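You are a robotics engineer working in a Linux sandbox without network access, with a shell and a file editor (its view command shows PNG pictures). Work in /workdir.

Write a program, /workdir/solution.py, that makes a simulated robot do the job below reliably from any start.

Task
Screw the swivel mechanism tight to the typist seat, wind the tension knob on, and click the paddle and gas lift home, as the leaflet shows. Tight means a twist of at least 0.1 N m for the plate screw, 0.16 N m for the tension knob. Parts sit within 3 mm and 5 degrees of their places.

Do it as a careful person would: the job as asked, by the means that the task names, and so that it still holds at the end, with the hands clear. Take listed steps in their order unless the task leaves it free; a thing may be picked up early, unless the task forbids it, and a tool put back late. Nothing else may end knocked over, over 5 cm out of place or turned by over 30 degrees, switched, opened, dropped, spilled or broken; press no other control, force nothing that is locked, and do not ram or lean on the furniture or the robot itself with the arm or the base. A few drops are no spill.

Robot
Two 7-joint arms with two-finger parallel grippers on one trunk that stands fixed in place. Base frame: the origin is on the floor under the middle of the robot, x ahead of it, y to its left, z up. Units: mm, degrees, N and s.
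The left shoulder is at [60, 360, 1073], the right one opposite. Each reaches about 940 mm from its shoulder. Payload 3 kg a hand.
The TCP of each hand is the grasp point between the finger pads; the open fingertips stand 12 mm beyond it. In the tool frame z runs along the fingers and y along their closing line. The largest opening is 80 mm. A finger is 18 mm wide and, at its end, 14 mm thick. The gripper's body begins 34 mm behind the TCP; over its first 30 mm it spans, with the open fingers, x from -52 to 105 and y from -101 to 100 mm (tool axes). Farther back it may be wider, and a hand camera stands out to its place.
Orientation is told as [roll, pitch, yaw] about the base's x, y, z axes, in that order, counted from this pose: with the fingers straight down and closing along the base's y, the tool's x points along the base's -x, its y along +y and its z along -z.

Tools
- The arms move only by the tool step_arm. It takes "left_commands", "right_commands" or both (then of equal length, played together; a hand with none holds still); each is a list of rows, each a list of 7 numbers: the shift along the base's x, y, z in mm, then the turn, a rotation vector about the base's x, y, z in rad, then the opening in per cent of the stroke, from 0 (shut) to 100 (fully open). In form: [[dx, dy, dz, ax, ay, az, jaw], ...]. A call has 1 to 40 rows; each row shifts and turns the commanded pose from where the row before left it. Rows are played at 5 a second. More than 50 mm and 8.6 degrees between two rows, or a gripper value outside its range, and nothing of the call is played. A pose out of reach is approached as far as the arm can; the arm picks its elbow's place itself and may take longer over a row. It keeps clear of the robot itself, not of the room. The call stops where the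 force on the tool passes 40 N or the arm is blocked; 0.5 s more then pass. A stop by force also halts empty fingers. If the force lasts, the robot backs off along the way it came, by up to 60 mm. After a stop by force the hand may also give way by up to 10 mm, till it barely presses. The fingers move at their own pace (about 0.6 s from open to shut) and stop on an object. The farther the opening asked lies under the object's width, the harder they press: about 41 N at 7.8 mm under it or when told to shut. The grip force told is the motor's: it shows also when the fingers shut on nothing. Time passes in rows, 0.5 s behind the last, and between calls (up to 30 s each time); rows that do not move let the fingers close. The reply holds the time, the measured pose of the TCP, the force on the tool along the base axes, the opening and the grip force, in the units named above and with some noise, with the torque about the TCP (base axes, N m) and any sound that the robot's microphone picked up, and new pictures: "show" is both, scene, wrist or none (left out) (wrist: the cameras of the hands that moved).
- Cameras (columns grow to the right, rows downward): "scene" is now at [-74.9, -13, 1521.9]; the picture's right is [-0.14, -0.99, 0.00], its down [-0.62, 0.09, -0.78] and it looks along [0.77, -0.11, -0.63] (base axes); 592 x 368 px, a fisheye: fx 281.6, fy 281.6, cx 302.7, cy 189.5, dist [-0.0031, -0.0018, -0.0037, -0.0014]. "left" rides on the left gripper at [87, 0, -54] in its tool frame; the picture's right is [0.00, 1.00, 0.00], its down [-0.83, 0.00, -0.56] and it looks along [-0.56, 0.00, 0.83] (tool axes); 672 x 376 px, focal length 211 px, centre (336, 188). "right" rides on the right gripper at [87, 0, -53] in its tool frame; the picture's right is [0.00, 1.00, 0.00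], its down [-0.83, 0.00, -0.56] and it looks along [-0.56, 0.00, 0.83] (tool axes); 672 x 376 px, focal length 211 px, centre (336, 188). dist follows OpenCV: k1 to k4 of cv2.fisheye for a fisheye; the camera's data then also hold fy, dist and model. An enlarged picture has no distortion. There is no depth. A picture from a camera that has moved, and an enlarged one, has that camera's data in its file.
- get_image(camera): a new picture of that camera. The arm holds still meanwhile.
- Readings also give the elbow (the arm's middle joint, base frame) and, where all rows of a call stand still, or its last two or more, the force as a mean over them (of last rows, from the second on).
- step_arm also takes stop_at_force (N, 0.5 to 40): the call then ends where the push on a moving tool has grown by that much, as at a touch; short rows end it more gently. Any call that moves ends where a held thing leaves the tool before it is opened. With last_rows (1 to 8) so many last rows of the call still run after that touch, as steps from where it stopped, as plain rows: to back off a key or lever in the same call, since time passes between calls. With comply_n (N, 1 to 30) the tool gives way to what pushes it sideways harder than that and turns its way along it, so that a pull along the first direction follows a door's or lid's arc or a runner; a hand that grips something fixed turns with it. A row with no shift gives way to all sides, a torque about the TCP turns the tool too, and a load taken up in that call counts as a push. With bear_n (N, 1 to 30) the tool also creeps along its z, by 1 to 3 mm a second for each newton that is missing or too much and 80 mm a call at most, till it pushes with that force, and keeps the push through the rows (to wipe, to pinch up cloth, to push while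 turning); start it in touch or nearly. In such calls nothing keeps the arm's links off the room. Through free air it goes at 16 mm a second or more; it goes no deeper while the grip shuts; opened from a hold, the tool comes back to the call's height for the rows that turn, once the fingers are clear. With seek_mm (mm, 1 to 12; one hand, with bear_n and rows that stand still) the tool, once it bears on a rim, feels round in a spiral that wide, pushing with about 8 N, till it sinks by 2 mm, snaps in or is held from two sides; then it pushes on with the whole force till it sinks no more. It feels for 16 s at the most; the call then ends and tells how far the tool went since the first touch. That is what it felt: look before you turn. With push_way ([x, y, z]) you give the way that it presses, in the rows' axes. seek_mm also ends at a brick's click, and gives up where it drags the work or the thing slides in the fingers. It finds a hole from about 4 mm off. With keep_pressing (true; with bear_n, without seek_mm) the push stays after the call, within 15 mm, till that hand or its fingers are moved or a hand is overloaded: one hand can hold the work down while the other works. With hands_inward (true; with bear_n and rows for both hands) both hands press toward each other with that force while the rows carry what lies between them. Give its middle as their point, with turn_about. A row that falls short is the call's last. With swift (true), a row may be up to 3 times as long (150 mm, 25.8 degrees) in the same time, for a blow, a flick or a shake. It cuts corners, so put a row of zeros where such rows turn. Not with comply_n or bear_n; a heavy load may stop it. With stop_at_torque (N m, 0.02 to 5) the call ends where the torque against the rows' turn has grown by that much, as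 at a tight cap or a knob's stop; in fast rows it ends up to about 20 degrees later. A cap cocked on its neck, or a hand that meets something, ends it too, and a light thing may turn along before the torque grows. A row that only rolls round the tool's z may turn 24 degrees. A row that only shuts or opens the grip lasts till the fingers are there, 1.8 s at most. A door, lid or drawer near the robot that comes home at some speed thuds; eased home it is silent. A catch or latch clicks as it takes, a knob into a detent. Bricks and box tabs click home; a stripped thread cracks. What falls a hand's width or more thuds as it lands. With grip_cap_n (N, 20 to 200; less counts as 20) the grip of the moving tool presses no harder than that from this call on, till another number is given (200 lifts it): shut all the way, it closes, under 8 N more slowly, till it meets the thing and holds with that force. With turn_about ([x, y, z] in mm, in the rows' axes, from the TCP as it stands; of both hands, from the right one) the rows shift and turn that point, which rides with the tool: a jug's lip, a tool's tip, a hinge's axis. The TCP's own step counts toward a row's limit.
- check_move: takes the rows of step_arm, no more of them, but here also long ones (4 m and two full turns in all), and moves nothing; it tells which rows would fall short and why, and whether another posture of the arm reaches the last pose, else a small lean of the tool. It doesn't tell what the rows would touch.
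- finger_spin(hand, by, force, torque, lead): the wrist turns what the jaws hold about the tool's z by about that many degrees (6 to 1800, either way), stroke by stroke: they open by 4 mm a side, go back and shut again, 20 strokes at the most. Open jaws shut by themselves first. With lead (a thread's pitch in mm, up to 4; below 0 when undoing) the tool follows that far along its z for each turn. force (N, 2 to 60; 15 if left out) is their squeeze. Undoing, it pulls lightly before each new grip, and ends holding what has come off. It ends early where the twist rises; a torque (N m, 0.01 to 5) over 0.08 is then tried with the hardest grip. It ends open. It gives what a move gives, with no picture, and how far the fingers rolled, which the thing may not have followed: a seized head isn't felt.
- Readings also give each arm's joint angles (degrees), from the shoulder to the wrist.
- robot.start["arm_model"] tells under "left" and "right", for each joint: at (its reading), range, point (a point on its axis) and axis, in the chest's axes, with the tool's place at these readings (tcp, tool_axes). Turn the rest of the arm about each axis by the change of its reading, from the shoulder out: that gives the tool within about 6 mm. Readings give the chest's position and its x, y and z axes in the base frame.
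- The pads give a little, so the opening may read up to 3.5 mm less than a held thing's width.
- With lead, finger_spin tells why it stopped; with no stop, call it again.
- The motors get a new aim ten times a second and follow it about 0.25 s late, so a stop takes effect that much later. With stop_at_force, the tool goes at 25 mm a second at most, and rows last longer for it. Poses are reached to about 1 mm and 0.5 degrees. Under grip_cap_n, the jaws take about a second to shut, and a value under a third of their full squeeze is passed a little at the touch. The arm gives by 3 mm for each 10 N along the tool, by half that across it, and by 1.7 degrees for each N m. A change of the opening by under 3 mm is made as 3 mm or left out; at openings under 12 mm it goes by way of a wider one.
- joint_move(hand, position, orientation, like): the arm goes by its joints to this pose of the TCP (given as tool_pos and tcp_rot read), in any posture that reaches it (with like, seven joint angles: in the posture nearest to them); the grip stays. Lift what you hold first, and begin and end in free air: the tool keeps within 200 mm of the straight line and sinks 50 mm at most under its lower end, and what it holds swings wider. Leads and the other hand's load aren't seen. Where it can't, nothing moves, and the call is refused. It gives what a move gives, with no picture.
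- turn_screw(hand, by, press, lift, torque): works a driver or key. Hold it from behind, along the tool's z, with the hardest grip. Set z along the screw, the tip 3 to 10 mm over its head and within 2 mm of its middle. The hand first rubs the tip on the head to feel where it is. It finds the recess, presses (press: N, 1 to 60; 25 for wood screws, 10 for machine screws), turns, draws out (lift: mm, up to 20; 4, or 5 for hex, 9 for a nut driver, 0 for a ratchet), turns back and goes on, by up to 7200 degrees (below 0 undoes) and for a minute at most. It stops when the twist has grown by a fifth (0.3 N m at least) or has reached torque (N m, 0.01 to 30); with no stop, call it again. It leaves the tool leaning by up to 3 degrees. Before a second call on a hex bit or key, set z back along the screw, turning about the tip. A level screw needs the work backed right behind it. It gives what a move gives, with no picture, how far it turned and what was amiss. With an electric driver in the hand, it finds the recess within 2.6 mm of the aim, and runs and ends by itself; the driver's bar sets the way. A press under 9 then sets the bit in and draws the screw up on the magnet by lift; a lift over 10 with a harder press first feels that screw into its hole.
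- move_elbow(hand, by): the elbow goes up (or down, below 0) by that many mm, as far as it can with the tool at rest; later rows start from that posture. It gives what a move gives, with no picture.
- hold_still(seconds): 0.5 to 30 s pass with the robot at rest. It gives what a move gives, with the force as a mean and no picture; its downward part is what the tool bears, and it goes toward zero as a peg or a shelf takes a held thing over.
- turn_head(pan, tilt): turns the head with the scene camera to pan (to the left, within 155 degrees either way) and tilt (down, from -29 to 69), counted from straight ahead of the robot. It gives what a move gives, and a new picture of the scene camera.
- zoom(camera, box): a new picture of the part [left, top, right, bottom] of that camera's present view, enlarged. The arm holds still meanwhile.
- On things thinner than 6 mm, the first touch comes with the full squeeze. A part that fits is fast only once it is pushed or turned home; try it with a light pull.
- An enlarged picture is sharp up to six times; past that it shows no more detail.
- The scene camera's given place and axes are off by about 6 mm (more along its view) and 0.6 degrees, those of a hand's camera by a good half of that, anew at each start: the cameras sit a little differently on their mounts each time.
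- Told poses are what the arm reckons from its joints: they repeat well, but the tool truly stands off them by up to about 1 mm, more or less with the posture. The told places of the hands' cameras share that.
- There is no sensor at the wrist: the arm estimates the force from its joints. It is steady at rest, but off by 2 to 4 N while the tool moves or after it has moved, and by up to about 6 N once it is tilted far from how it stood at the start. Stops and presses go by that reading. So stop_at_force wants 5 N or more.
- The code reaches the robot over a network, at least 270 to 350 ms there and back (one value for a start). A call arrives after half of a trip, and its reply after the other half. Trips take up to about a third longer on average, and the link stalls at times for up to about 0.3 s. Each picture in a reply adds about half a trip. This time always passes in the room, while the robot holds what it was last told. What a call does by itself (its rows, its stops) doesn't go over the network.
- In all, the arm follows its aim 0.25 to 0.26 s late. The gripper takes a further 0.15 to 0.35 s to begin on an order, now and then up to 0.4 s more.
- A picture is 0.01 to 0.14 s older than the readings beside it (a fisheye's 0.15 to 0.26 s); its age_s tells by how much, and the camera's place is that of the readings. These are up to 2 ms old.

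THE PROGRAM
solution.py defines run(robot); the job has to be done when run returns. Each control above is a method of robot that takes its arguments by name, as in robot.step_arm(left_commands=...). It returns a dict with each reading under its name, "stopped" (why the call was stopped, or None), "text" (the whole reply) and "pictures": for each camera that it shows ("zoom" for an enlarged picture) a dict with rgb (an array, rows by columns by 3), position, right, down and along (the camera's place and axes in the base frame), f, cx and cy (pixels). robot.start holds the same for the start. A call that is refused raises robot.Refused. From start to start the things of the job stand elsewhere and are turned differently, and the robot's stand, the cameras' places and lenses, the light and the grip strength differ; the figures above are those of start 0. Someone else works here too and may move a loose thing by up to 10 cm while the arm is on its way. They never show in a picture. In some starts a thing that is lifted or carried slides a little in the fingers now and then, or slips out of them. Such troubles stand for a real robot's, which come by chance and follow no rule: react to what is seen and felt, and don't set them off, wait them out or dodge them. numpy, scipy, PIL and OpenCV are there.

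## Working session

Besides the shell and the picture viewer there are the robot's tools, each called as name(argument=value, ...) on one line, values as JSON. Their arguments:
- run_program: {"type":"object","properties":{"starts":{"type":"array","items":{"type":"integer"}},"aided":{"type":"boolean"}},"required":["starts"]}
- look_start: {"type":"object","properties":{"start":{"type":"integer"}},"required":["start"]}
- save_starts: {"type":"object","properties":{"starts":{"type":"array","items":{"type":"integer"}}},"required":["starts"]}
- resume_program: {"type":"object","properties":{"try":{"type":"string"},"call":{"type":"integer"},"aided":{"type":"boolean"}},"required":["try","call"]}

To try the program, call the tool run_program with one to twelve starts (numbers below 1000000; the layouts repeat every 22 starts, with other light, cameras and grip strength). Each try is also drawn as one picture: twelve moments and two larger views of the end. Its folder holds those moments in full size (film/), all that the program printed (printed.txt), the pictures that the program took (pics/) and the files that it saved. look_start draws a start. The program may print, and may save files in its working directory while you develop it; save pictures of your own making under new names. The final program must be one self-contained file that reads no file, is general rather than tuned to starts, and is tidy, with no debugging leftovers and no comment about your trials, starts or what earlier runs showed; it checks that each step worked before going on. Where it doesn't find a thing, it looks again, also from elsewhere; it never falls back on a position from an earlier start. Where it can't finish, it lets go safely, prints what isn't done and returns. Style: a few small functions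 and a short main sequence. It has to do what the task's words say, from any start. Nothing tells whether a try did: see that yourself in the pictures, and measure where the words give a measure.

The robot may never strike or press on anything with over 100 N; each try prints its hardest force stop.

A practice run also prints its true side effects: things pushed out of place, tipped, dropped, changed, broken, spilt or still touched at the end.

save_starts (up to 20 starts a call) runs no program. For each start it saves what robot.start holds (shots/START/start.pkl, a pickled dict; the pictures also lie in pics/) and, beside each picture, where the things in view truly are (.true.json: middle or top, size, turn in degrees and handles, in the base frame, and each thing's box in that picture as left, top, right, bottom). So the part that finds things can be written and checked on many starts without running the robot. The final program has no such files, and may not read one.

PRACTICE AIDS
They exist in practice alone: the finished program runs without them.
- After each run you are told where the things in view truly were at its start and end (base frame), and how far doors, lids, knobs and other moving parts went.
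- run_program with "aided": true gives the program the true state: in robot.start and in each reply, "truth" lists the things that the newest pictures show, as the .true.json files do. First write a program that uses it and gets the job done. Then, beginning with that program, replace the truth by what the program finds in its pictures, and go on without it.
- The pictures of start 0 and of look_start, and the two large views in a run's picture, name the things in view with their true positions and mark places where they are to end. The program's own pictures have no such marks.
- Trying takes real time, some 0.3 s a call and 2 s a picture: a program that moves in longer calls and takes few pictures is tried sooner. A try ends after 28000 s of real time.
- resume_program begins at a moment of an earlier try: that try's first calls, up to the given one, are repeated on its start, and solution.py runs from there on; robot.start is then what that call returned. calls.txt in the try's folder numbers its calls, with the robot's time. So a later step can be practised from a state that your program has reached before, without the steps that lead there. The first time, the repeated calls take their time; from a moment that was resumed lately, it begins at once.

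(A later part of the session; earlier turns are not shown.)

```bash
cd /workdir; wc -l src/*.py dev/*.py; cat src/a_head.py src/b_parts.py
```

```text
    97 src/a_head.py
    36 src/b_parts.py
   198 src/c_view.py
   149 src/d_arm.py
   134 src/e_scene.py
   206 src/f_find.py
   124 src/g_handle.py
   116 src/h_steps.py
    38 dev/cal1.py
    17 dev/e1.py
    38 dev/e10.py
    23 dev/e11.py
    13 dev/e12.py
    14 dev/e13.py
    12 dev/e14.py
    18 dev/e15.py
    11 dev/e16.py
    21 dev/e17.py
    16 dev/e18.py
    25 dev/e2.py
    27 dev/e3.py
    14 dev/e4.py
    18 dev/e5.py
    27 dev/e6.py
    19 dev/e7.py
    28 dev/e8.py
    35 dev/e9.py
    85 dev/explib.py
    55 dev/fake.py
    10 dev/grid.py
    67 dev/hooks.py
    10 dev/layouts.py
    20 dev/m1.py
    27 dev/m2.py
    18 dev/m3.py
    23 dev/off.py
     4 dev/see.py
    10 dev/sheet.py
    18 dev/t1.py
    17 dev/t2.py
    34 dev/t3.py
    26 dev/t4.py
    14 dev/t5.py
    14 dev/t6.py
     8 dev/t7.py
    51 dev/vis.py
     3 dev/x1.py
    10 dev/x2.py
  1998 total
"""Assemble the typist seat as the leaflet shows: mechanism, four screws, knob, paddle, gas lift.

Lengths are in mm, angles in degrees and forces in N. A pose is a 4 x 4 matrix in the base frame.
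"""
from collections import namedtuple
from itertools import chain, islice, product

import cv2
import numpy as np
from scipy.optimize import least_squares
from scipy.spatial.transform import Rotation


class Trouble(Exception):
    """A step did not come out as it should."""


# ---------------------------------------------------------------- geometry

def shift(x=0.0, y=0.0, z=0.0):
    pose = np.eye(4)
    pose[:3, 3] = x, y, z
    return pose


def turn(axes, *angles):
    pose = np.eye(4)
    pose[:3, :3] = Rotation.from_euler(axes, angles if len(angles) > 1 else angles[0], degrees=True).as_matrix()
    return pose


def level(x, y, z, yaw=0.0):
    return shift(x, y, z) @ turn('z', yaw)


def nudge(x):
    """The pose of a shift x[:3] and a rotation vector x[3:]."""
    pose = shift(*x[:3])
    pose[:3, :3] = Rotation.from_rotvec(x[3:], degrees=True).as_matrix()
    return pose


def apply(pose, points):
    return np.asarray(points, float) @ pose[:3, :3].T + pose[:3, 3]


def at(pose):
    return pose[:3, 3].copy()


def inverse(pose):
    return np.linalg.inv(pose)


def length(vector):
    return np.linalg.norm(vector, axis=-1)


def bearing(vector):
    return np.degrees(np.arctan2(vector[1], vector[0]))


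def yaw_of(pose):
    return bearing(pose[:3, 0])


def wrap(angle):
    return (angle + 180) % 360 - 180


def spun(pose, yaw):
    """The pose, turned about the upright through its origin."""
    return level(*at(pose), yaw) @ shift(*-at(pose)) @ pose


def hand_at(point, yaw, lean=0.0, roll=0.0):
    """The tool over a point, its camera toward yaw; it leans to the camera's side and rolls to a finger's."""
    return level(*point, yaw) @ turn('YX', lean, roll + 180)


def ring(radius, z, x=0.0, y=0.0, count=32):
    angle = np.linspace(0, 2 * np.pi, count, endpoint=False)
    return np.c_[x + radius * np.cos(angle), y + radius * np.sin(angle), np.full(count, z)]


def lathe(*profile, x=0.0, y=0.0):
    return np.vstack([ring(radius, z, x, y) for radius, z in profile])


def prism(half_outline, bottom, top):
    """A convex piece whose outline is mirrored about the y axis."""
    return np.array([(side * x, y, z) for x, y in half_outline for side in (1, -1) for z in (bottom, top)], float)


def box(xs, ys, zs):
    return np.array([(x, y, z) for x in xs for y in ys for z in zs], float)



# ---------------------------------------------------------------- the parts, each in its own frame

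# pieces: convex point sets that make up its outline; rests: the ways it lies on a level;
# grain: its finest detail; sure: the share of its outline that a picture has to show
Part = namedtuple('Part', 'name pieces rests grain sure')

# The hands keep MARGIN from all things; the tops of the bench and the seat are drawn that much too low.
BENCH_HEIGHT, SEAT_HEIGHT, PLATE, MARGIN = 740.0, 55.0, 3.0, 2.0
SEAT = box((-175, 175), (-162, 162), (-SEAT_HEIGHT, -MARGIN))
HOLES = np.array([[-56, -58, 0], [56, -58, 0], [70, 58, 0], [-70, 58, 0]], float)
STUD, SOCKET, TAB = np.array([0, -42, 58.0]), np.array([0, 27, 60.0]), np.array([127, -2, 38.0])
SCREW_TIP, DRIVER_TIP, LIFT_TIP = np.array([0, 0, -14.7]), np.array([0, 0, -220.0]), np.array([0, 0, -116.0])

MECHANISM = Part('mechanism', [prism([(84, 74), (84, 44), (46, 26)], 0, PLATE), prism([(46, 26), (46, -29)], 0, PLATE),
                               prism([(46, -29), (70, -45), (70, -74)], 0, PLATE), prism([(24, 58), (24, -62)], 3, 28),
                               lathe((18.5, 28), (18.5, 60), y=27), box((25, 130), (-5.5, 1.5), (16, 18))],
                 [shift()], 2.0, 0.5)
SCREW = Part('screw', [lathe((5.25, -2), (5.25, 2), (3.9, 3.1)), lathe((2.1, -14.7), (2.9, -13.7), (2.9, -2))],
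             [shift(z=5.2) @ turn('y', 78)], 0.4, 0.62)
KNOB = Part('knob', [lathe((19.7, 0), (20.7, 3), (20.7, 23), (19, 27))], [shift()], 1.2, 0.68)
PADDLE = Part('paddle', [prism([(8.7, -10), (8.7, 10)], 0, 20), prism([(8.1, 10), (10.9, 28)], 0, 9),
                         prism([(10.9, 28), (18.7, 44), (21.1, 56), (18.3, 67), (8, 72)], 0, 9)],
              [shift()], 1.2, 0.68)
LIFT = Part('gas lift', [lathe((12, -116), (13.3, -113), (14, -85), (14, -40)), lathe((25, -40), (25, 40), (23, 73))],
            [shift(z=25) @ turn('y', 90), shift(z=116), shift(z=79) @ turn('y', 180)], 2.0, 0.5)
DRIVER = Part('driver', [box((-21, 21), (-21, 21), (-134, 0))], [shift(z=226)], 1.2, 0.5)

# What is fixed to the bench, counted from the point of the bench under the electric driver.
BENCH = box((-289, 235), (-194, 790), (-40, 0))
FIXTURES = {'bench': box((-289, 600), (-600, 1200), (-40, -MARGIN)), 'rack': box((-34, 34), (-138, 52), (0, 72)),
            'hand driver': box((-18, 18), (-103, -67), (72, 196)), 'way bar': box((-38, 28), (-6, 6), (100, 116)),
            'strip': box((-244, -94), (13, 43), (0, 16)), 'block': box((-216, -162), (-109, -35), (0, 34)),
            'leaflet': box((235, 400), (-100, 700), (0, 290)), 'other work': box((-289, 400), (790, 1200), (0, 80))}
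UPRIGHTS = [lathe((12, 28), (12, 58), y=STUD[1]), box((122, 132), (-4, 0), (16, 38))]
```

```bash
cd /workdir; cat src/c_view.py src/d_arm.py
```

```text
# ---------------------------------------------------------------- pictures

class View:
    """A picture without distortion, with the place of its camera."""

    def __init__(self, picture, mount=np.eye(4)):
        self.rgb = picture['rgb'].astype(np.float32)
        self.f, self.centre = picture['f'], np.array([picture['cx'], picture['cy']])
        self.told = shift(*picture['position'])
        self.told[:3, :3] = Rotation.from_matrix(np.c_[picture['right'], picture['down'], picture['along']]).as_matrix()
        self.pose = self.told @ mount

    def project(self, points):
        seen = (np.asarray(points, float) - at(self.pose)) @ self.pose[:3, :3]
        return self.centre + self.f * seen[..., :2] / np.maximum(seen[..., 2:], 1)

    def cast(self, points, z):
        """Where the lines of sight through the points meet the level z."""
        rays = np.asarray(points, float) - at(self.pose)
        return at(self.pose) + rays * (z - self.pose[2, 3]) / rays[..., 2:]

    def read(self, pixels, image):
        pixels = (pixels - 0.5).astype(np.float32)
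        return cv2.remap(image, pixels[..., 0], pixels[..., 1], cv2.INTER_LINEAR, borderValue=(np.nan,) * 3)

    def plan(self, image, centre, half, step):
        """The image as seen from straight above on the level of centre, and the place of each of its pixels."""
        xs, ys = (np.arange(-h, h + step / 2, step) for h in np.broadcast_to(half, 2))
        grid = centre + np.stack(np.meshgrid(xs, ys, [0], indexing='ij'), -1)[:, :, 0]
        pixel = length(centre - at(self.pose)) / self.f
        return self.read(self.project(grid), blur(image, 0.4 * step / pixel)), grid

    def light(self):
        return np.log(self.rgb.mean(2) + 8)

    def warmth(self):
        """High on brass and wood, middling on the bench, low on black and grey; shadows change it little."""
        logs = np.log(blur(self.rgb, 0.7) + 8)
        return (logs[..., 0] + logs[..., 1]) / 2 - logs[..., 2]

    def shade(self):
        """High on black and grey things, also where they gleam; low on the bench, also in shadow."""
        return -self.light() - 3 * self.warmth()

    def colours(self):
        """Brightness and two hues, scaled so that their edges count alike."""
        logs = np.log(self.rgb + 12)
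        return logs @ np.array([[1 / 3, 1.5, 2], [1 / 3, 1.5, -2], [1 / 3, -3, 0]], np.float32)

    def red(self):
        hue = self.colours()[..., 2]
        return (hue - np.median(hue) > 1.5).astype(np.uint8)

    def gold(self):
        return self.rgb[..., 0] * 1.5 - self.rgb[..., 2]


def blur(image, sigma):
    return cv2.GaussianBlur(image, (0, 0), max(sigma, 0.1))


def contrast(image, inside, outside):
    """At each pixel, the mean under one mask less the mean under another."""
    kernel = (inside / inside.sum() - outside / outside.sum()).astype(np.float32)
    return cv2.filter2D(np.nan_to_num(image, nan=np.nanmedian(image)), -1, kernel)


def round_spots(image, step, inside, outside):
    """The contrast between two bands of radii."""
    size = int(outside[1] / step) + 1
    radius = np.hypot(*np.mgrid[-size:size + 1, -size:size + 1]) * step
    return contrast(image, *((radius >= low) & (radius <= high) for low, high in (inside, outside)))


def match_pattern(spots, grid, pattern, yaws):
    """The level pose at which the weakest spot under the pattern is strongest, and that strength."""
    step, best = grid[1, 0, 0] - grid[0, 0, 0], (None, -np.inf)
    for yaw in yaws:
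        moves = [np.array([[1, 0, -y], [0, 1, -x]]) for x, y, _ in apply(turn('z', yaw), pattern) / step]
        weakest = np.min([cv2.warpAffine(spots, move, spots.shape[::-1]) for move in moves], 0)
        if weakest.max() > best[1]:
            best = level(*grid.reshape(-1, 3)[weakest.argmax()], yaw), weakest.max()
    return best


def fit_circle(view, image, centre, radius, window):
    """The centre of a level disc that is brighter in the image than its surround, or None."""
    centre, spokes, wanted = np.array(centre, float), ring(1, 0, count=48), radius
    for reach in (window, window / 2, window / 3):
        radii = radius + np.arange(-reach, reach, 0.05)
        profiles = view.read(view.project(centre + spokes[:, None] * radii[:, None]), image)
        if np.isnan(profiles).any():
            return None
        fall = -np.gradient(cv2.GaussianBlur(profiles, (0, 0), 5, sigmaY=0.01), axis=1)
        edge, terms = radii[fall.argmax(1)], np.c_[spokes[:, :2], np.ones(len(spokes))]
        fit = least_squares(lambda x: terms @ x - edge, [0, 0, radius], loss='cauchy', f_scale=reach / 6)
        centre[:2], radius = centre[:2] + fit.x[:2], fit.x[2]
    return centre if np.median(abs(fit.fun)) < 0.3 and abs(radius - wanted) < 0.9 else None


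def fit_level(pattern, points):
    """The level pose that lays the pattern on the points."""
    cross = (points - points.mean(0)).T @ (pattern - pattern.mean(0))
    spin = turn('z', bearing([cross[0, 0] + cross[1, 1], cross[1, 0] - cross[0, 1]]))
    return shift(*points.mean(0) - apply(spin, pattern.mean(0))) @ spin


def triangulate(sightings):
    """The point nearest to the lines of sight, each a view and a point on the line."""
    across = [(np.eye(3) - np.outer(ray, ray) / (ray @ ray), point)
              for view, point in sightings for ray in [point - at(view.pose)]]
    return np.linalg.solve(sum(a for a, _ in across), sum(a @ point for a, point in across))


def hull(points):
    return cv2.convexHull(points.astype(np.float32), returnPoints=False)[:, 0]


def silhouette(view, pieces, pose, middle, step, size):
    """The part's mask in a plan around middle."""
    mask = np.zeros((2 * size + 1,) * 2, np.float32)
    for piece in pieces:
        flat = (view.cast(apply(pose, piece), middle[2]) - middle)[:, 1::-1] / step + size
        cv2.fillConvexPoly(mask, np.round(flat[hull(flat)] * 16).astype(np.int32), 1, shift=4)
    return mask


def edge_field(image, sigma):
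    """Edge directions as complex numbers of twice their angle, whichever side is the brighter."""
    down, across = np.gradient(blur(image, sigma).reshape(*image.shape[:2], -1), axis=(0, 1))
    return np.nan_to_num(((down + 1j * across) ** 2).sum(2))


def match_shape(view, part, poses, reach):
    """Scores and poses, the best first, that fit the edges in the view; the poses given slide on their level."""
    points, step = np.vstack(part.pieces), part.grain
    middle = np.array([*at(poses[0])[:2], apply(poses[0], points)[:, 2].mean()])
    size = int(max(length(view.cast(apply(pose, points), middle[2]) - middle).max() for pose in poses) / step) + 5
    image, grid = view.plan(view.colours(), middle, reach + min(size, 200) * step, step)
    field = edge_field(image, 1.2)
    if size > 200 or not field.any():
        return []
    field /= abs(field) + 4 * np.median(abs(field[field != 0])) + 1e-4
    scores = []
    for pose in poses:
        kernel = edge_field(silhouette(view, part.pieces, pose, middle, step, size), 1.2)
        scores.append(sum(cv2.filter2D(take(field), -1, take(kernel), borderType=cv2.BORDER_CONSTANT)
                          for take in (np.real, np.imag)) / abs(kernel).sum())
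    best, which = np.max(scores, 0), np.argmax(scores, 0)
    peaks = (best == cv2.dilate(best, np.ones((15, 15)))) & (abs(grid - middle).max(2) <= reach) & (best > 0.2)
    return sorted(((score, shift(*spot - middle) @ poses[k]) for score, spot, k in
                   zip(best[peaks], grid[peaks], which[peaks])), key=lambda match: -match[0])


def outline(view, pieces, pose, spacing):
    """Points of the part that lie on its outline in the view, and the outward normals there."""
    flats = [view.project(apply(pose, piece)) for piece in pieces]
    hulls = [flat[hull(flat)].astype(np.float32) for flat in flats]
    points, normals = [], []
    for piece, flat, own in zip(pieces, flats, hulls):
        order = hull(flat)
        order = np.r_[order, order[0]]
        run = np.r_[0, np.cumsum(length(np.diff(flat[order], axis=0)))]
        for s in np.arange(spacing / 2, run[-1], spacing):
            k = np.searchsorted(run, s) - 1
            share, (a, b) = (s - run[k]) / (run[k + 1] - run[k]), order[k:k + 2]
            edge = flat[b] - flat[a]
            normal = np.array([edge[1], -edge[0]]) / length(edge)
            probe = tuple(map(float, flat[a] + share * edge + 1.5 * normal))
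            if all(cv2.pointPolygonTest(other, probe, False) < 0 for other in hulls):
                points.append(piece[a] + share * (piece[b] - piece[a]))
                normals.append(normal)
    return np.array(points), np.array(normals)


def edges_near(view, pieces, pose, window):
    """Outline points of the part, their normals, how far along these the view has an edge, and its weight."""
    scale = view.f / length(at(pose) - at(view.pose))
    points, normals = outline(view, pieces, pose, 4)
    pixels, steps = view.project(apply(pose, points)), np.linspace(-window, window, 41) * scale
    profiles = view.read(pixels[:, None] + normals[:, None] * steps[:, None], blur(view.colours(), window * scale / 8))
    fall = np.nan_to_num(length(np.gradient(profiles, axis=1)))
    weights = np.sqrt(np.clip(fall.max(1) / max(np.percentile(fall.max(1), 60), 1e-9), 0, 1)) / scale
    return points, normals, (pixels * normals).sum(1) + steps[fall.argmax(1)], weights


def fit_outline(view, pieces, place, guess, windows, stiffness=0.02):
    """The x at which the part's pose place(x) fits the edges in the view best."""
    x = guess
    for window in windows:
        points, normals, found, weights = edges_near(view, pieces, place(x), window)

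        def misses(x):
            return np.r_[((view.project(apply(place(x), points)) * normals).sum(1) - found) * weights,
                         stiffness * (x - guess)]
        x = least_squares(misses, x, loss='cauchy', f_scale=window / 5).x
    return x


# ---------------------------------------------------------------- the arms

CAMERA = np.array([[0, -0.829, -0.559, 87], [1, 0, 0, 0], [0, -0.559, 0.829, -54], [0, 0, 0, 1]])
STROKE, FINGERTIP, LONGEST_STRETCH = 80.0, 12.5, 708.0
HAND = np.vstack([box((-18, 0, 18), np.linspace(-94, 94, 15), (-34,)), box((-20, 20), (-102, 102), (-45, -75, -105)),
                  box((-20, 20), (-60, -30, 30, 60), (-65, -100)), box((-52, -36), (-17, 0, 17), (-45, -63, -82)),
                  [(x, y, z) for x, z in ((95, -48), (73, -61), (107, -68), (84, -81), (55, -80)) for y in (-13, 0, 13)],
                  box((35, 62), (-80,), (-106, -145)), box((80,), (-50,), (-106, -145)),
                  *(ring(radius, z, count=12) for radius, z in ((45, -112), (46, -140), (55, -170), (62, -210), (62, -260)))])


def fingers(opening):
    inner = opening / 2
    return np.vstack([box((-9, 0, 9), (-inner - thickness, -inner, inner, inner + thickness), (z,))
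                      for z, thickness in ((FINGERTIP, 14), (3, 14), (-6, 16), (-20, 26))])


class Arm:
    """One arm with its gripper and its camera."""

    def __init__(self, robot, side, readings):
        self.robot, self.side, self.readings = robot, side, readings
        self.sign = 1 if side == 'left' else -1
        self.shoulder = np.add(readings['chest position'], readings['arm_model'][side]['point'][0])
        self.mount, self.bench = np.eye(4), BENCH_HEIGHT
        self.opening, self.aim = min(self.width, STROKE), self.pose
        self.home, self.load, self.held = hand_at((350, 450 * self.sign, 1150), 180), None, None

    @property
    def pose(self):
        return shift(*self.readings[self.side + '_tool_pos']) @ turn('xyz', *self.readings[self.side + '_tcp_rot']) \
            @ turn('y', 180)

    @property
    def width(self):
        return self.readings[self.side + '_gripper_width']

    @property
    def force(self):
        return np.array(self.readings[self.side + '_contact_force'])

    def call(self, control, **arguments):
        reply = getattr(self.robot, control)(**arguments)
        self.readings.update(reply)
        return reply

    def use(self, control, **arguments):
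        """A control that moves this hand by itself."""
        reply = self.call(control, hand=self.side, **arguments)
        self.aim = self.pose
        return reply

    def outward(self, point):
        return bearing(point - self.shoulder)

    def wrist(self, pose):
        """Where the wrist lies when it is turned toward the shoulder."""
        flange = apply(pose, [0, 0, -207])
        aside = np.cross(pose[:3, 2], np.cross(self.shoulder - flange, pose[:3, 2]))
        return flange + 88 * aside / length(aside)

    def overreach(self, pose):
        return length(self.wrist(pose) - self.shoulder) - LONGEST_STRETCH

    def split(self, pose):
        """The tool's lean as a rotation vector, and its yaw from the middle of the last joint's range."""
        axis = np.cross([0, 0, -1], pose[:3, 2])
        lean = axis / max(length(axis), 1e-9) * np.degrees(np.arctan2(length(axis), -pose[2, 2]))
        return lean, wrap(yaw_of(nudge(np.r_[0, 0, 0, -lean]) @ pose) - self.outward(at(pose)) - 135 * self.sign)

    def reaches(self, pose):
        return self.overreach(pose) <= 0 and abs(self.split(pose)[1]) <= 150

    def path(self, start, end, step=40.0, rows=1):
        """Poses along a straight move, one for each row; the hand turns the way that its last joint allows."""
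        (lean0, yaw0), (lean1, yaw1) = self.split(start), self.split(end)
        yaw0, yaw1 = (yaw + self.outward(at(pose)) + 135 * self.sign for yaw, pose in ((yaw0, start), (yaw1, end)))
        if abs(wrap(yaw1 - yaw0)) < 15:
            yaw1 = yaw0 + wrap(yaw1 - yaw0)
        angle = abs(yaw1 - yaw0) + length(lean1 - lean0)
        count = int(np.ceil(max(length(at(end) - at(start)) / step, angle / min(8, step), rows)))
        return [nudge(np.r_[at(start) + s * (at(end) - at(start)), lean0 + s * (lean1 - lean0)])
                @ hand_at((0, 0, 0), yaw0 + s * (yaw1 - yaw0)) for s in np.arange(1, count + 1) / count]

    def drawn_in(self, pose):
        """The pose, moved toward the shoulder as far as the arm's length demands."""
        inward = (self.shoulder - self.wrist(pose)) * [1, 1, 0]
        return shift(*inward / length(inward) * 1.1 * max(self.overreach(pose), 0)) @ pose

    def commands(self, poses):
        poses = [self.aim] + list(poses)
        return {self.side + '_commands': [
            [*map(float, at(b) - at(a)), *map(float, Rotation.from_matrix(b[:3, :3] @ a[:3, :3].T).as_rotvec()),
             float(self.opening / STROKE * 100)] for a, b in zip(poses, poses[1:])]}

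    def arrived(self, goal, reply):
        """Keep track of the commanded pose; after a stop or a push it is the measured one."""
        near = not reply['stopped'] and length(at(self.pose) - at(goal)) < 1.2
        self.aim = shift(*0.25 * (at(self.pose) - at(goal))) @ goal if near else self.pose

    def play(self, poses, **options):
        for first in range(0, len(poses), 40):
            part = poses[first:first + 40]
            reply = self.call('step_arm', **self.commands(part), **options)
            self.arrived(part[-1], reply)
            if reply['stopped']:
                break
        return reply

    def follow(self, poses):
        stopped = self.play(poses)['stopped']
        if stopped or length(at(self.pose) - at(poses[-1])) > 8:
            raise Trouble(f'the {self.side} hand did not get where it should: {stopped or "out of reach"}')

    def move(self, *goals, step=40.0):
        self.follow([pose for a, b in zip((self.aim,) + goals, goals) for pose in self.path(a, b, step)])

    def settle(self, goal, within=0.35):
        """Come down on a pose until the readings show the tool over it."""
        for _ in range(6):
            self.move(shift(z=2) @ goal, goal, step=3)
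            if length((at(self.pose) - at(goal))[:2]) <= within:
                break

    def feel(self, goal, force=6, step=1.0):
        """Move slowly; tells whether something was touched on the way."""
        return bool(self.play(self.path(self.aim, goal, step), stop_at_force=force)['stopped'])

    def bear(self, force, rows=8, **options):
        """Push straight down with a force, for so many rows."""
        reply = self.play([self.aim] * rows, bear_n=force, push_way=[0, 0, -1], **options)
        self.aim = self.pose
        return reply

    def grip(self, opening):
        self.opening = opening
        self.play([self.aim] * 4)
        return self.width

    def shoot(self, point, half):
        """An enlarged picture that shows so many mm to each side of a point."""
        seen = apply(inverse(self.pose @ CAMERA @ self.mount), point)
        size = np.array([336.0, 188.0])
        reach = size * np.clip(211 * half / max(seen[2], 1) / size[1], 1 / 6, 1)
        middle = np.clip(size + 211 * seen[:2] / max(seen[2], 1), reach, 2 * size - reach)
        reply = self.robot.zoom(camera=self.side, box=[*map(float, middle - reach), *map(float, middle + reach)])
        return View(reply['pictures']['zoom'], self.mount)
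```

```bash
cd /workdir; cat src/e_scene.py src/f_find.py
```

```text
# ---------------------------------------------------------------- the workplace, and moving about in it

def solid(pose, points, rounding=0.0):
    """The box around some points, with its upright edges rounded."""
    half = np.ptp(points, axis=0) / 2
    return inverse(pose @ shift(*points.min(0) + half)), half, min(rounding, *half[:2])


def gap(solids, points):
    """How far each point is from the nearest solid."""
    inward, half, rounding = (np.array(each)[:, None] for each in zip(*solids))
    beyond = abs(np.atleast_2d(points) @ inward[:, 0, :3, :3].transpose(0, 2, 1) + inward[..., :3, 3]) - half
    flat = beyond[..., :2] + rounding[..., None]
    return np.maximum(length(np.maximum(flat, 0)) + np.minimum(flat.max(-1), 0) - rounding, beyond[..., 2]).min(0)


class Thing:
    """A part, and where it was last seen or put."""

    def __init__(self, part, pose=None):
        self.part, self.pose, self.fitted = part, pose, False

    def solids(self):
        pieces = self.part.pieces + (UPRIGHTS if self.part is MECHANISM else [])
        return [solid(self.pose, piece, 99 * (len(piece) > 30)) for piece in pieces]


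class Scene:
    """The two arms and all that is known of the things around them."""

    def __init__(self, robot):
        readings = dict(robot.start)
        self.robot, self.seat, self.station = robot, None, None
        self.arms = self.left, self.right = Arm(robot, 'left', readings), Arm(robot, 'right', readings)
        self.mechanism, self.knob, self.paddle, self.lift, self.driver = map(
            Thing, (MECHANISM, KNOB, PADDLE, LIFT, DRIVER))
        self.screws = [Thing(SCREW) for _ in HOLES]

    def things(self):
        loads = [arm.load for arm in self.arms]
        return [thing for thing in (self.mechanism, self.knob, self.paddle, self.lift, self.driver, *self.screws)
                if thing.pose is not None and thing not in loads]

    def loose(self):
        """The larger parts that still lie on the bench."""
        return [thing for thing in self.things()
                if thing.part in (MECHANISM, KNOB, PADDLE, LIFT) and self.inside(at(thing.pose))[0] < 0]

    def solids(self, *but):
        solids = [solid(self.station, points) for name, points in FIXTURES.items() if name not in but]
        solids += [] if 'seat' in but else [solid(self.seat, SEAT, 60)]
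        return solids + [each for thing in self.things() if thing not in but for each in thing.solids()]

    def nearer(self, point):
        return self.left if point[1] > 0 else self.right

    def inside(self, point):
        """How far a point is inside the outline of the seat, and inside that of the bench."""
        return [-gap([solid(pose, np.r_[outline + [0, 0, 2000], outline - [0, 0, 2000]], rounding)], [*point[:2], 0])[0]
                for pose, outline, rounding in ((self.seat, SEAT, 60), (self.station, BENCH, 0))]

    def move_seat(self, pose):
        """Note a new pose of the seat; what lies on it has gone along."""
        for thing in self.things():
            if self.inside(at(thing.pose))[0] > 0:
                thing.pose = pose @ inverse(self.seat) @ thing.pose
        self.seat = pose

    def squared_seat(self):
        """The seat's pose, turned by quarters so that its x points away from the robot, and its half sizes."""
        quarters = round(yaw_of(self.seat) / 90)
        return self.seat @ turn('z', -90 * quarters), np.roll(SEAT.max(0)[:2], quarters)

    def floor(self, arm, point):
        """The point of the bench, or of the seat's top, under a point."""
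        return np.array([*point[:2], arm.bench + SEAT_HEIGHT * (self.inside(point)[0] > 0)])


def room(solids, arm, pose, opening=None):
    """The least gap between the solids and the hand with its load, if it stood at the pose."""
    points = [HAND, fingers(arm.opening if opening is None else opening)]
    points += [apply(arm.held, piece) for piece in arm.load.part.pieces] if arm.load else []
    return min(gap(solids, apply(pose, np.vstack(points))).min(), gap(solids, arm.wrist(pose))[0] - 70)


def backed(pose, distance=45):
    return pose @ shift(z=-distance)


def free(solids, arm, pose, opening=None):
    """Whether the hand can come down behind the pose and go into it along its fingers."""
    way = chain((backed(pose, distance) for distance in (0, 15, 30, 45)),
                (arm.drawn_in(shift(z=rise) @ backed(pose)) for rise in (25, 60, 120)))
    return arm.reaches(pose) and all(room(solids, arm, each, opening) > MARGIN for each in way)


def cross(scene, arm, goal):
    """Go up, across and down to the goal, no higher than the things in between demand."""
    solids = scene.solids()
    for height in max(arm.aim[2, 3], goal[2, 3]) + np.arange(0, 420, 15):
        start, end = (shift(z=height - pose[2, 3]) @ pose for pose in (arm.aim, goal))
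        across = [arm.drawn_in(pose) for pose in [start] + arm.path(start, end, 25)]
        if all(room(solids, arm, pose) > 15 for pose in across):
            return arm.follow(arm.path(arm.aim, across[0]) + across[1:] + arm.path(across[-1], goal))
    raise Trouble(f'no free way for the {arm.side} hand')


def park(scene, arm):
    if length(at(arm.aim) - at(arm.home)) > 20:
        cross(scene, arm, arm.home)


def travel(scene, arm, goal):
    """Take the other hand out of the way, and go to the goal."""
    park(scene, scene.right if arm is scene.left else scene.left)
    cross(scene, arm, goal)


def look(scene, arm, point, half, slant=0.0, side=0.0):
    """A picture of so many mm around a point, from above or at a slant from one side."""
    solids, options, wanted = scene.solids(), [], apply(turn('yz', slant, side), [0, 0, 1])
    for yaw, lean, off, farther in product(range(0, 360, 30), range(-45, 46, 15), (-16, -8, 0), (0, 60, 150)):
        camera = hand_at((0, 0, 0), yaw, lean) @ CAMERA
        back = -(camera @ turn('x', -off))[:3, 2]
        pose = hand_at(point + (130 + 1.3 * half + farther) * back - at(camera), yaw, lean)
        turning = abs(wrap(yaw - yaw_of(arm.aim)))
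        options.append((60 * length(back - wanted) + 0.03 * turning + 0.1 * abs(lean) + 0.2 * farther, pose))
    for _, pose in sorted(options, key=lambda option: option[0]):
        if arm.reaches(pose) and all(room(solids, arm, shift(z=rise) @ pose) > 15 for rise in (0, 40, 80, 130)):
            travel(scene, arm, pose)
            return arm.shoot(point, half)
    raise Trouble(f'the {arm.side} hand finds no place to look from')


# ---------------------------------------------------------------- finding things

def inserts_in(view, seat, window=5.0):
    """The seat's brass inserts that the view shows, by their number."""
    gold, found = view.gold(), {}
    for k, guess in enumerate(apply(seat, HOLES)):
        image, grid = view.plan(gold, guess, window + 13, 0.5)
        spots = round_spots(image, 0.5, (4.5, 7.5), (9, 12))[26:-26, 26:-26]
        centre = fit_circle(view, gold, grid[26:-26, 26:-26].reshape(-1, 3)[spots.argmax()], 8, 2)
        if centre is not None:
            found[k] = centre
    return found


def seat_in(view, near, half):
    """The seat's pose from the pattern of its inserts, or None."""
    image, grid = view.plan(view.warmth() + view.light() / 3, near, half, 1.5)
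    spots = cv2.dilate(round_spots(image, 1.5, (0, 8), (11, 20)), np.ones((3, 3)))
    dark = blur(np.nan_to_num(view.plan(view.shade(), near, half, 1.5)[0], nan=-9), 12)
    pose, strength = match_pattern(spots * (dark > np.percentile(dark, 60)), grid, HOLES, np.arange(0, 360, 1.5))
    return pose if strength > 0.1 else None


def driver_in(view, near, half):
    """Roughly the point of the bench under the red driver, whose top is its highest red in the view; or None."""
    _, labels, stats, _ = cv2.connectedComponentsWithStats(view.red())
    for k in 1 + np.argsort(-stats[1:, cv2.CC_STAT_AREA]):
        left, top, width, height, _ = stats[k]
        pixel = np.array([np.nonzero(labels[top:top + width // 2] == k)[1].mean(), top + width / 3])
        foot = view.cast(apply(view.pose, np.r_[(pixel - view.centre) / view.f, 1]), near[2] + 226) - [0, 0, 226]
        if height > 1.5 * width and (abs(foot - near)[:2] < half).all():
            return foot
    return None


def cross_in(view, z):
    """The middle of the white cross on the driver's red top, or None."""
    _, labels, stats, middles = cv2.connectedComponentsWithStats(1 - view.red(), connectivity=4)
    light, areas = view.light(), stats[:, cv2.CC_STAT_AREA] * ((view.pose[2, 3] - z) / view.f) ** 2
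    for k in np.nonzero((areas > 15) & (areas < 150))[0]:
        if light[labels == k].mean() > np.median(light[labels == 0]) + 0.3:
            return view.cast(apply(view.pose, np.r_[(middles[k] + 0.5 - view.centre) / view.f, 1]), z)
    return None


def overview(scene):
    """Find the seat and the driver's station with the head camera."""
    for pan, tilt in ((0, 42), (-12, 38), (12, 46), (-25, 42)):
        scene.robot.turn_head(pan=pan, tilt=tilt)
        view = View(scene.robot.zoom(camera='scene', box=[170, 70, 440, 290])['pictures']['zoom'])
        scene.seat = seat_in(view, np.array([740, 0, BENCH_HEIGHT + SEAT_HEIGHT]), (260, 400))
        foot = None if scene.seat is None else driver_in(view, at(scene.seat) - [0, 270, SEAT_HEIGHT], (250, 220))
        if foot is not None:
            scene.station = shift(*foot + [22, 0, 0])
            scene.driver.pose = scene.station @ DRIVER.rests[0]
            return
    raise Trouble('the seat and the driver were not found')


def fit_mount(arm, sights, seat, top=None):
    """Set the camera's error on its mount from sights of the inserts; gives the seat's pose."""
    def misses(x):
        holes, terms = apply(seat @ level(*x[6:]), HOLES), [[0.1 * x[2] if top is None else 3 * (seat[2, 3] + x[8] - top)]]
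        for view, k, pixel in sights:
            view.pose = view.told @ nudge(x[:6])
            terms.append((view.project(holes[k]) - pixel) * length(holes[k] - at(view.pose)) / view.f)
        return np.concatenate(terms)
    fit = least_squares(misses, np.zeros(10), loss='cauchy', f_scale=0.5)
    if np.median(abs(fit.fun)) > 0.4:
        raise Trouble('the views of the inserts do not agree')
    arm.mount = nudge(fit.x[:6])
    return seat @ level(*fit.x[6:])


def calibrate(scene, arm):
    """Learn how the hand's camera sits and how high the bench is, by looking at the seat and touching it."""
    outward, sights = arm.outward(at(scene.seat)), []
    for distance, spin in ((230, 0), (200, -130), (200, 130), (130, 130), (130, 0), (130, -130)):
        aimed = hand_at(at(scene.seat), outward + 180, 25) @ turn('z', 180 - 135 * arm.sign + spin)
        travel(scene, arm, arm.drawn_in(aimed @ shift(z=-distance)))
        view = arm.shoot(at(scene.seat), 120 if sights else 200)
        scene.seat = scene.seat if sights else seat_in(view, at(scene.seat), 220)
        if scene.seat is None:
            raise Trouble('the seat was lost')
        sights += [(view, k, view.project(centre)) for k, centre in inserts_in(view, scene.seat, 14).items()]
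    if len(sights) < 14:
        raise Trouble('too few of the inserts were seen')
    scene.seat = fit_mount(arm, sights, scene.seat)
    touch = hand_at(at(scene.seat) + [0, 0, FINGERTIP], outward + 180) @ shift(100)
    arm.opening = 20
    travel(scene, arm, shift(z=12) @ touch)
    if not arm.feel(shift(z=-12) @ touch):
        raise Trouble('the seat was not felt')
    top = arm.pose[2, 3] - FINGERTIP
    arm.move(shift(z=20) @ touch)
    scene.seat, arm.bench = fit_mount(arm, sights, scene.seat, top), top - SEAT_HEIGHT


def find_driver(scene):
    arm = scene.right
    for slant, side in ((0, 0), (20, 180), (20, 90)):
        top = cross_in(look(scene, arm, at(scene.driver.pose), 70, slant, side), arm.bench + DRIVER.rests[0][2, 3])
        if top is not None:
            scene.driver.pose, scene.station = shift(*top), shift(*top[:2], arm.bench)
            return
    raise Trouble('the driver was not found')


def extent(part):
    return length(np.vstack(part.pieces)).max()


def refined(view, part, pose):
    """The pose of a resting part, shifted and turned on its level till its outline fits the view."""
    def place(x):
        return shift(*x[:2]) @ spun(pose, x[2])
    return place(fit_outline(view, part.pieces, place, np.zeros(3), np.multiply((4, 2, 1), part.grain)))


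def matches(scene, arm, view, thing, near, reach):
    """Scores and poses at which the thing may rest on the level of a point, in plain view of the camera."""
    part, solids, found = thing.part, scene.solids(thing), []
    for rest in part.rests:
        round_one = rest[2, 2] ** 2 > 0.99 and part in (KNOB, LIFT)
        poses = [level(*near, yaw) @ rest for yaw in range(0, 360, 360 if round_one else 6)]
        for score, pose in match_shape(view, part, poses, reach)[:12]:
            sight = np.linspace(at(pose), at(view.pose), 40)
            if gap(solids, sight).min() > 0.5 and abs(scene.floor(arm, at(pose))[2] - near[2]) < 9 \
                    and max(scene.inside(at(pose))) > -3:
                found.append((score, pose))
    return sorted(found, key=lambda match: -match[0])


def inspect(scene, arm, thing, point, slants=(0,)):
    """Look closely whether the thing rests at a point, and note its pose if so."""
    near, reach = scene.floor(arm, point), 15 + extent(thing.part) / 4
    for slant in slants:
        view = look(scene, arm, near, reach + extent(thing.part), slant, yaw_of(arm.aim) + 120)
        for score, pose in matches(scene, arm, view, thing, near, reach)[:1]:
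            if score > thing.part.sure:
                thing.pose = refined(view, thing.part, pose)
                return True
    return False


def tiles(scene, arm, near, radius, half, seat_too):
    """Points that cover the bench, and the seat's top if asked, outward from a point."""
    steps = np.arange(-5, 6) * 1.25 * half
    for x, y in sorted(product(steps, steps), key=lambda step: np.hypot(1.3 * step[0], step[1])):
        tile = near + [x, y, 0]
        on_seat, on_bench = scene.inside(tile)
        if np.hypot(x, y) < radius and length(tile - arm.shoulder) < 1050:
            if on_seat < half / 2 and on_bench > -half / 2:
                yield np.array([*tile[:2], arm.bench])
            if on_seat > -half / 2 and seat_too:
                yield np.array([*tile[:2], arm.bench + SEAT_HEIGHT])


def search(scene, arm, things, near, radius, sides=((0, 0), (25, 180), (25, -90))):
    """Look for like things around a point, first from above and then at a slant; tells whether all were found."""
    part, missing = things[0].part, list(things)
    half, seat_too = min(250 * part.grain, 230), things[0].pose is not None
    for (slant, side), tile in product(sides, tiles(scene, arm, near, radius, half, seat_too)):
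        view = look(scene, arm, tile, half, slant, side)
        for score, pose in matches(scene, arm, view, missing[0], tile, 1.3 * half)[:5]:
            if score > part.sure - 0.04 and gap(scene.solids(missing[0]), at(pose)) > 0.5 \
                    and inspect(scene, arm, missing[0], at(pose)):
                missing.pop(0)
                if not missing:
                    return True
    return False


def find(scene, arm, thing):
    """Look at the thing where it was; if it has gone from there, search around."""
    last = at(thing.pose)
    if not (inspect(scene, arm, thing, last, (0, 20)) or search(scene, arm, [thing], last, 300)):
        raise Trouble(f'the {thing.part.name} was not found')


def find_seat(scene, arm):
    """Measure the pose of the bare seat by its inserts."""
    for slant in (0, 15, 25):
        near = scene.floor(arm, at(scene.seat))
        view = look(scene, arm, near, 110 + 4 * slant, slant, yaw_of(arm.aim) + 120)
        rough = seat_in(view, near, 220)
        found = {} if rough is None else inserts_in(view, rough)
        if len(found) == len(HOLES):
            return scene.move_seat(fit_level(HOLES, np.array(list(found.values()))))
    raise Trouble('the inserts of the seat were not seen')


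def survey(scene):
    """Find all that the job needs."""
    for arm in scene.arms:
        arm.move(shift(z=max(arm.home[2, 3] - arm.aim[2, 3], 0)) @ arm.aim, arm.home)
    overview(scene)
    calibrate(scene, scene.left)
    for thing, ahead in ((scene.mechanism, -130), (scene.knob, 50), (scene.paddle, 50)):
        search(scene, scene.left, [thing], apply(scene.station, [ahead, 580, 0]), 450)
    calibrate(scene, scene.right)
    find_driver(scene)
    search(scene, scene.right, [scene.lift], apply(scene.station, [-170, -100, 0]), 300)
    search(scene, scene.right, scene.screws, apply(scene.station, [-225, 0, 0]), 450, [(0, 0)])
```

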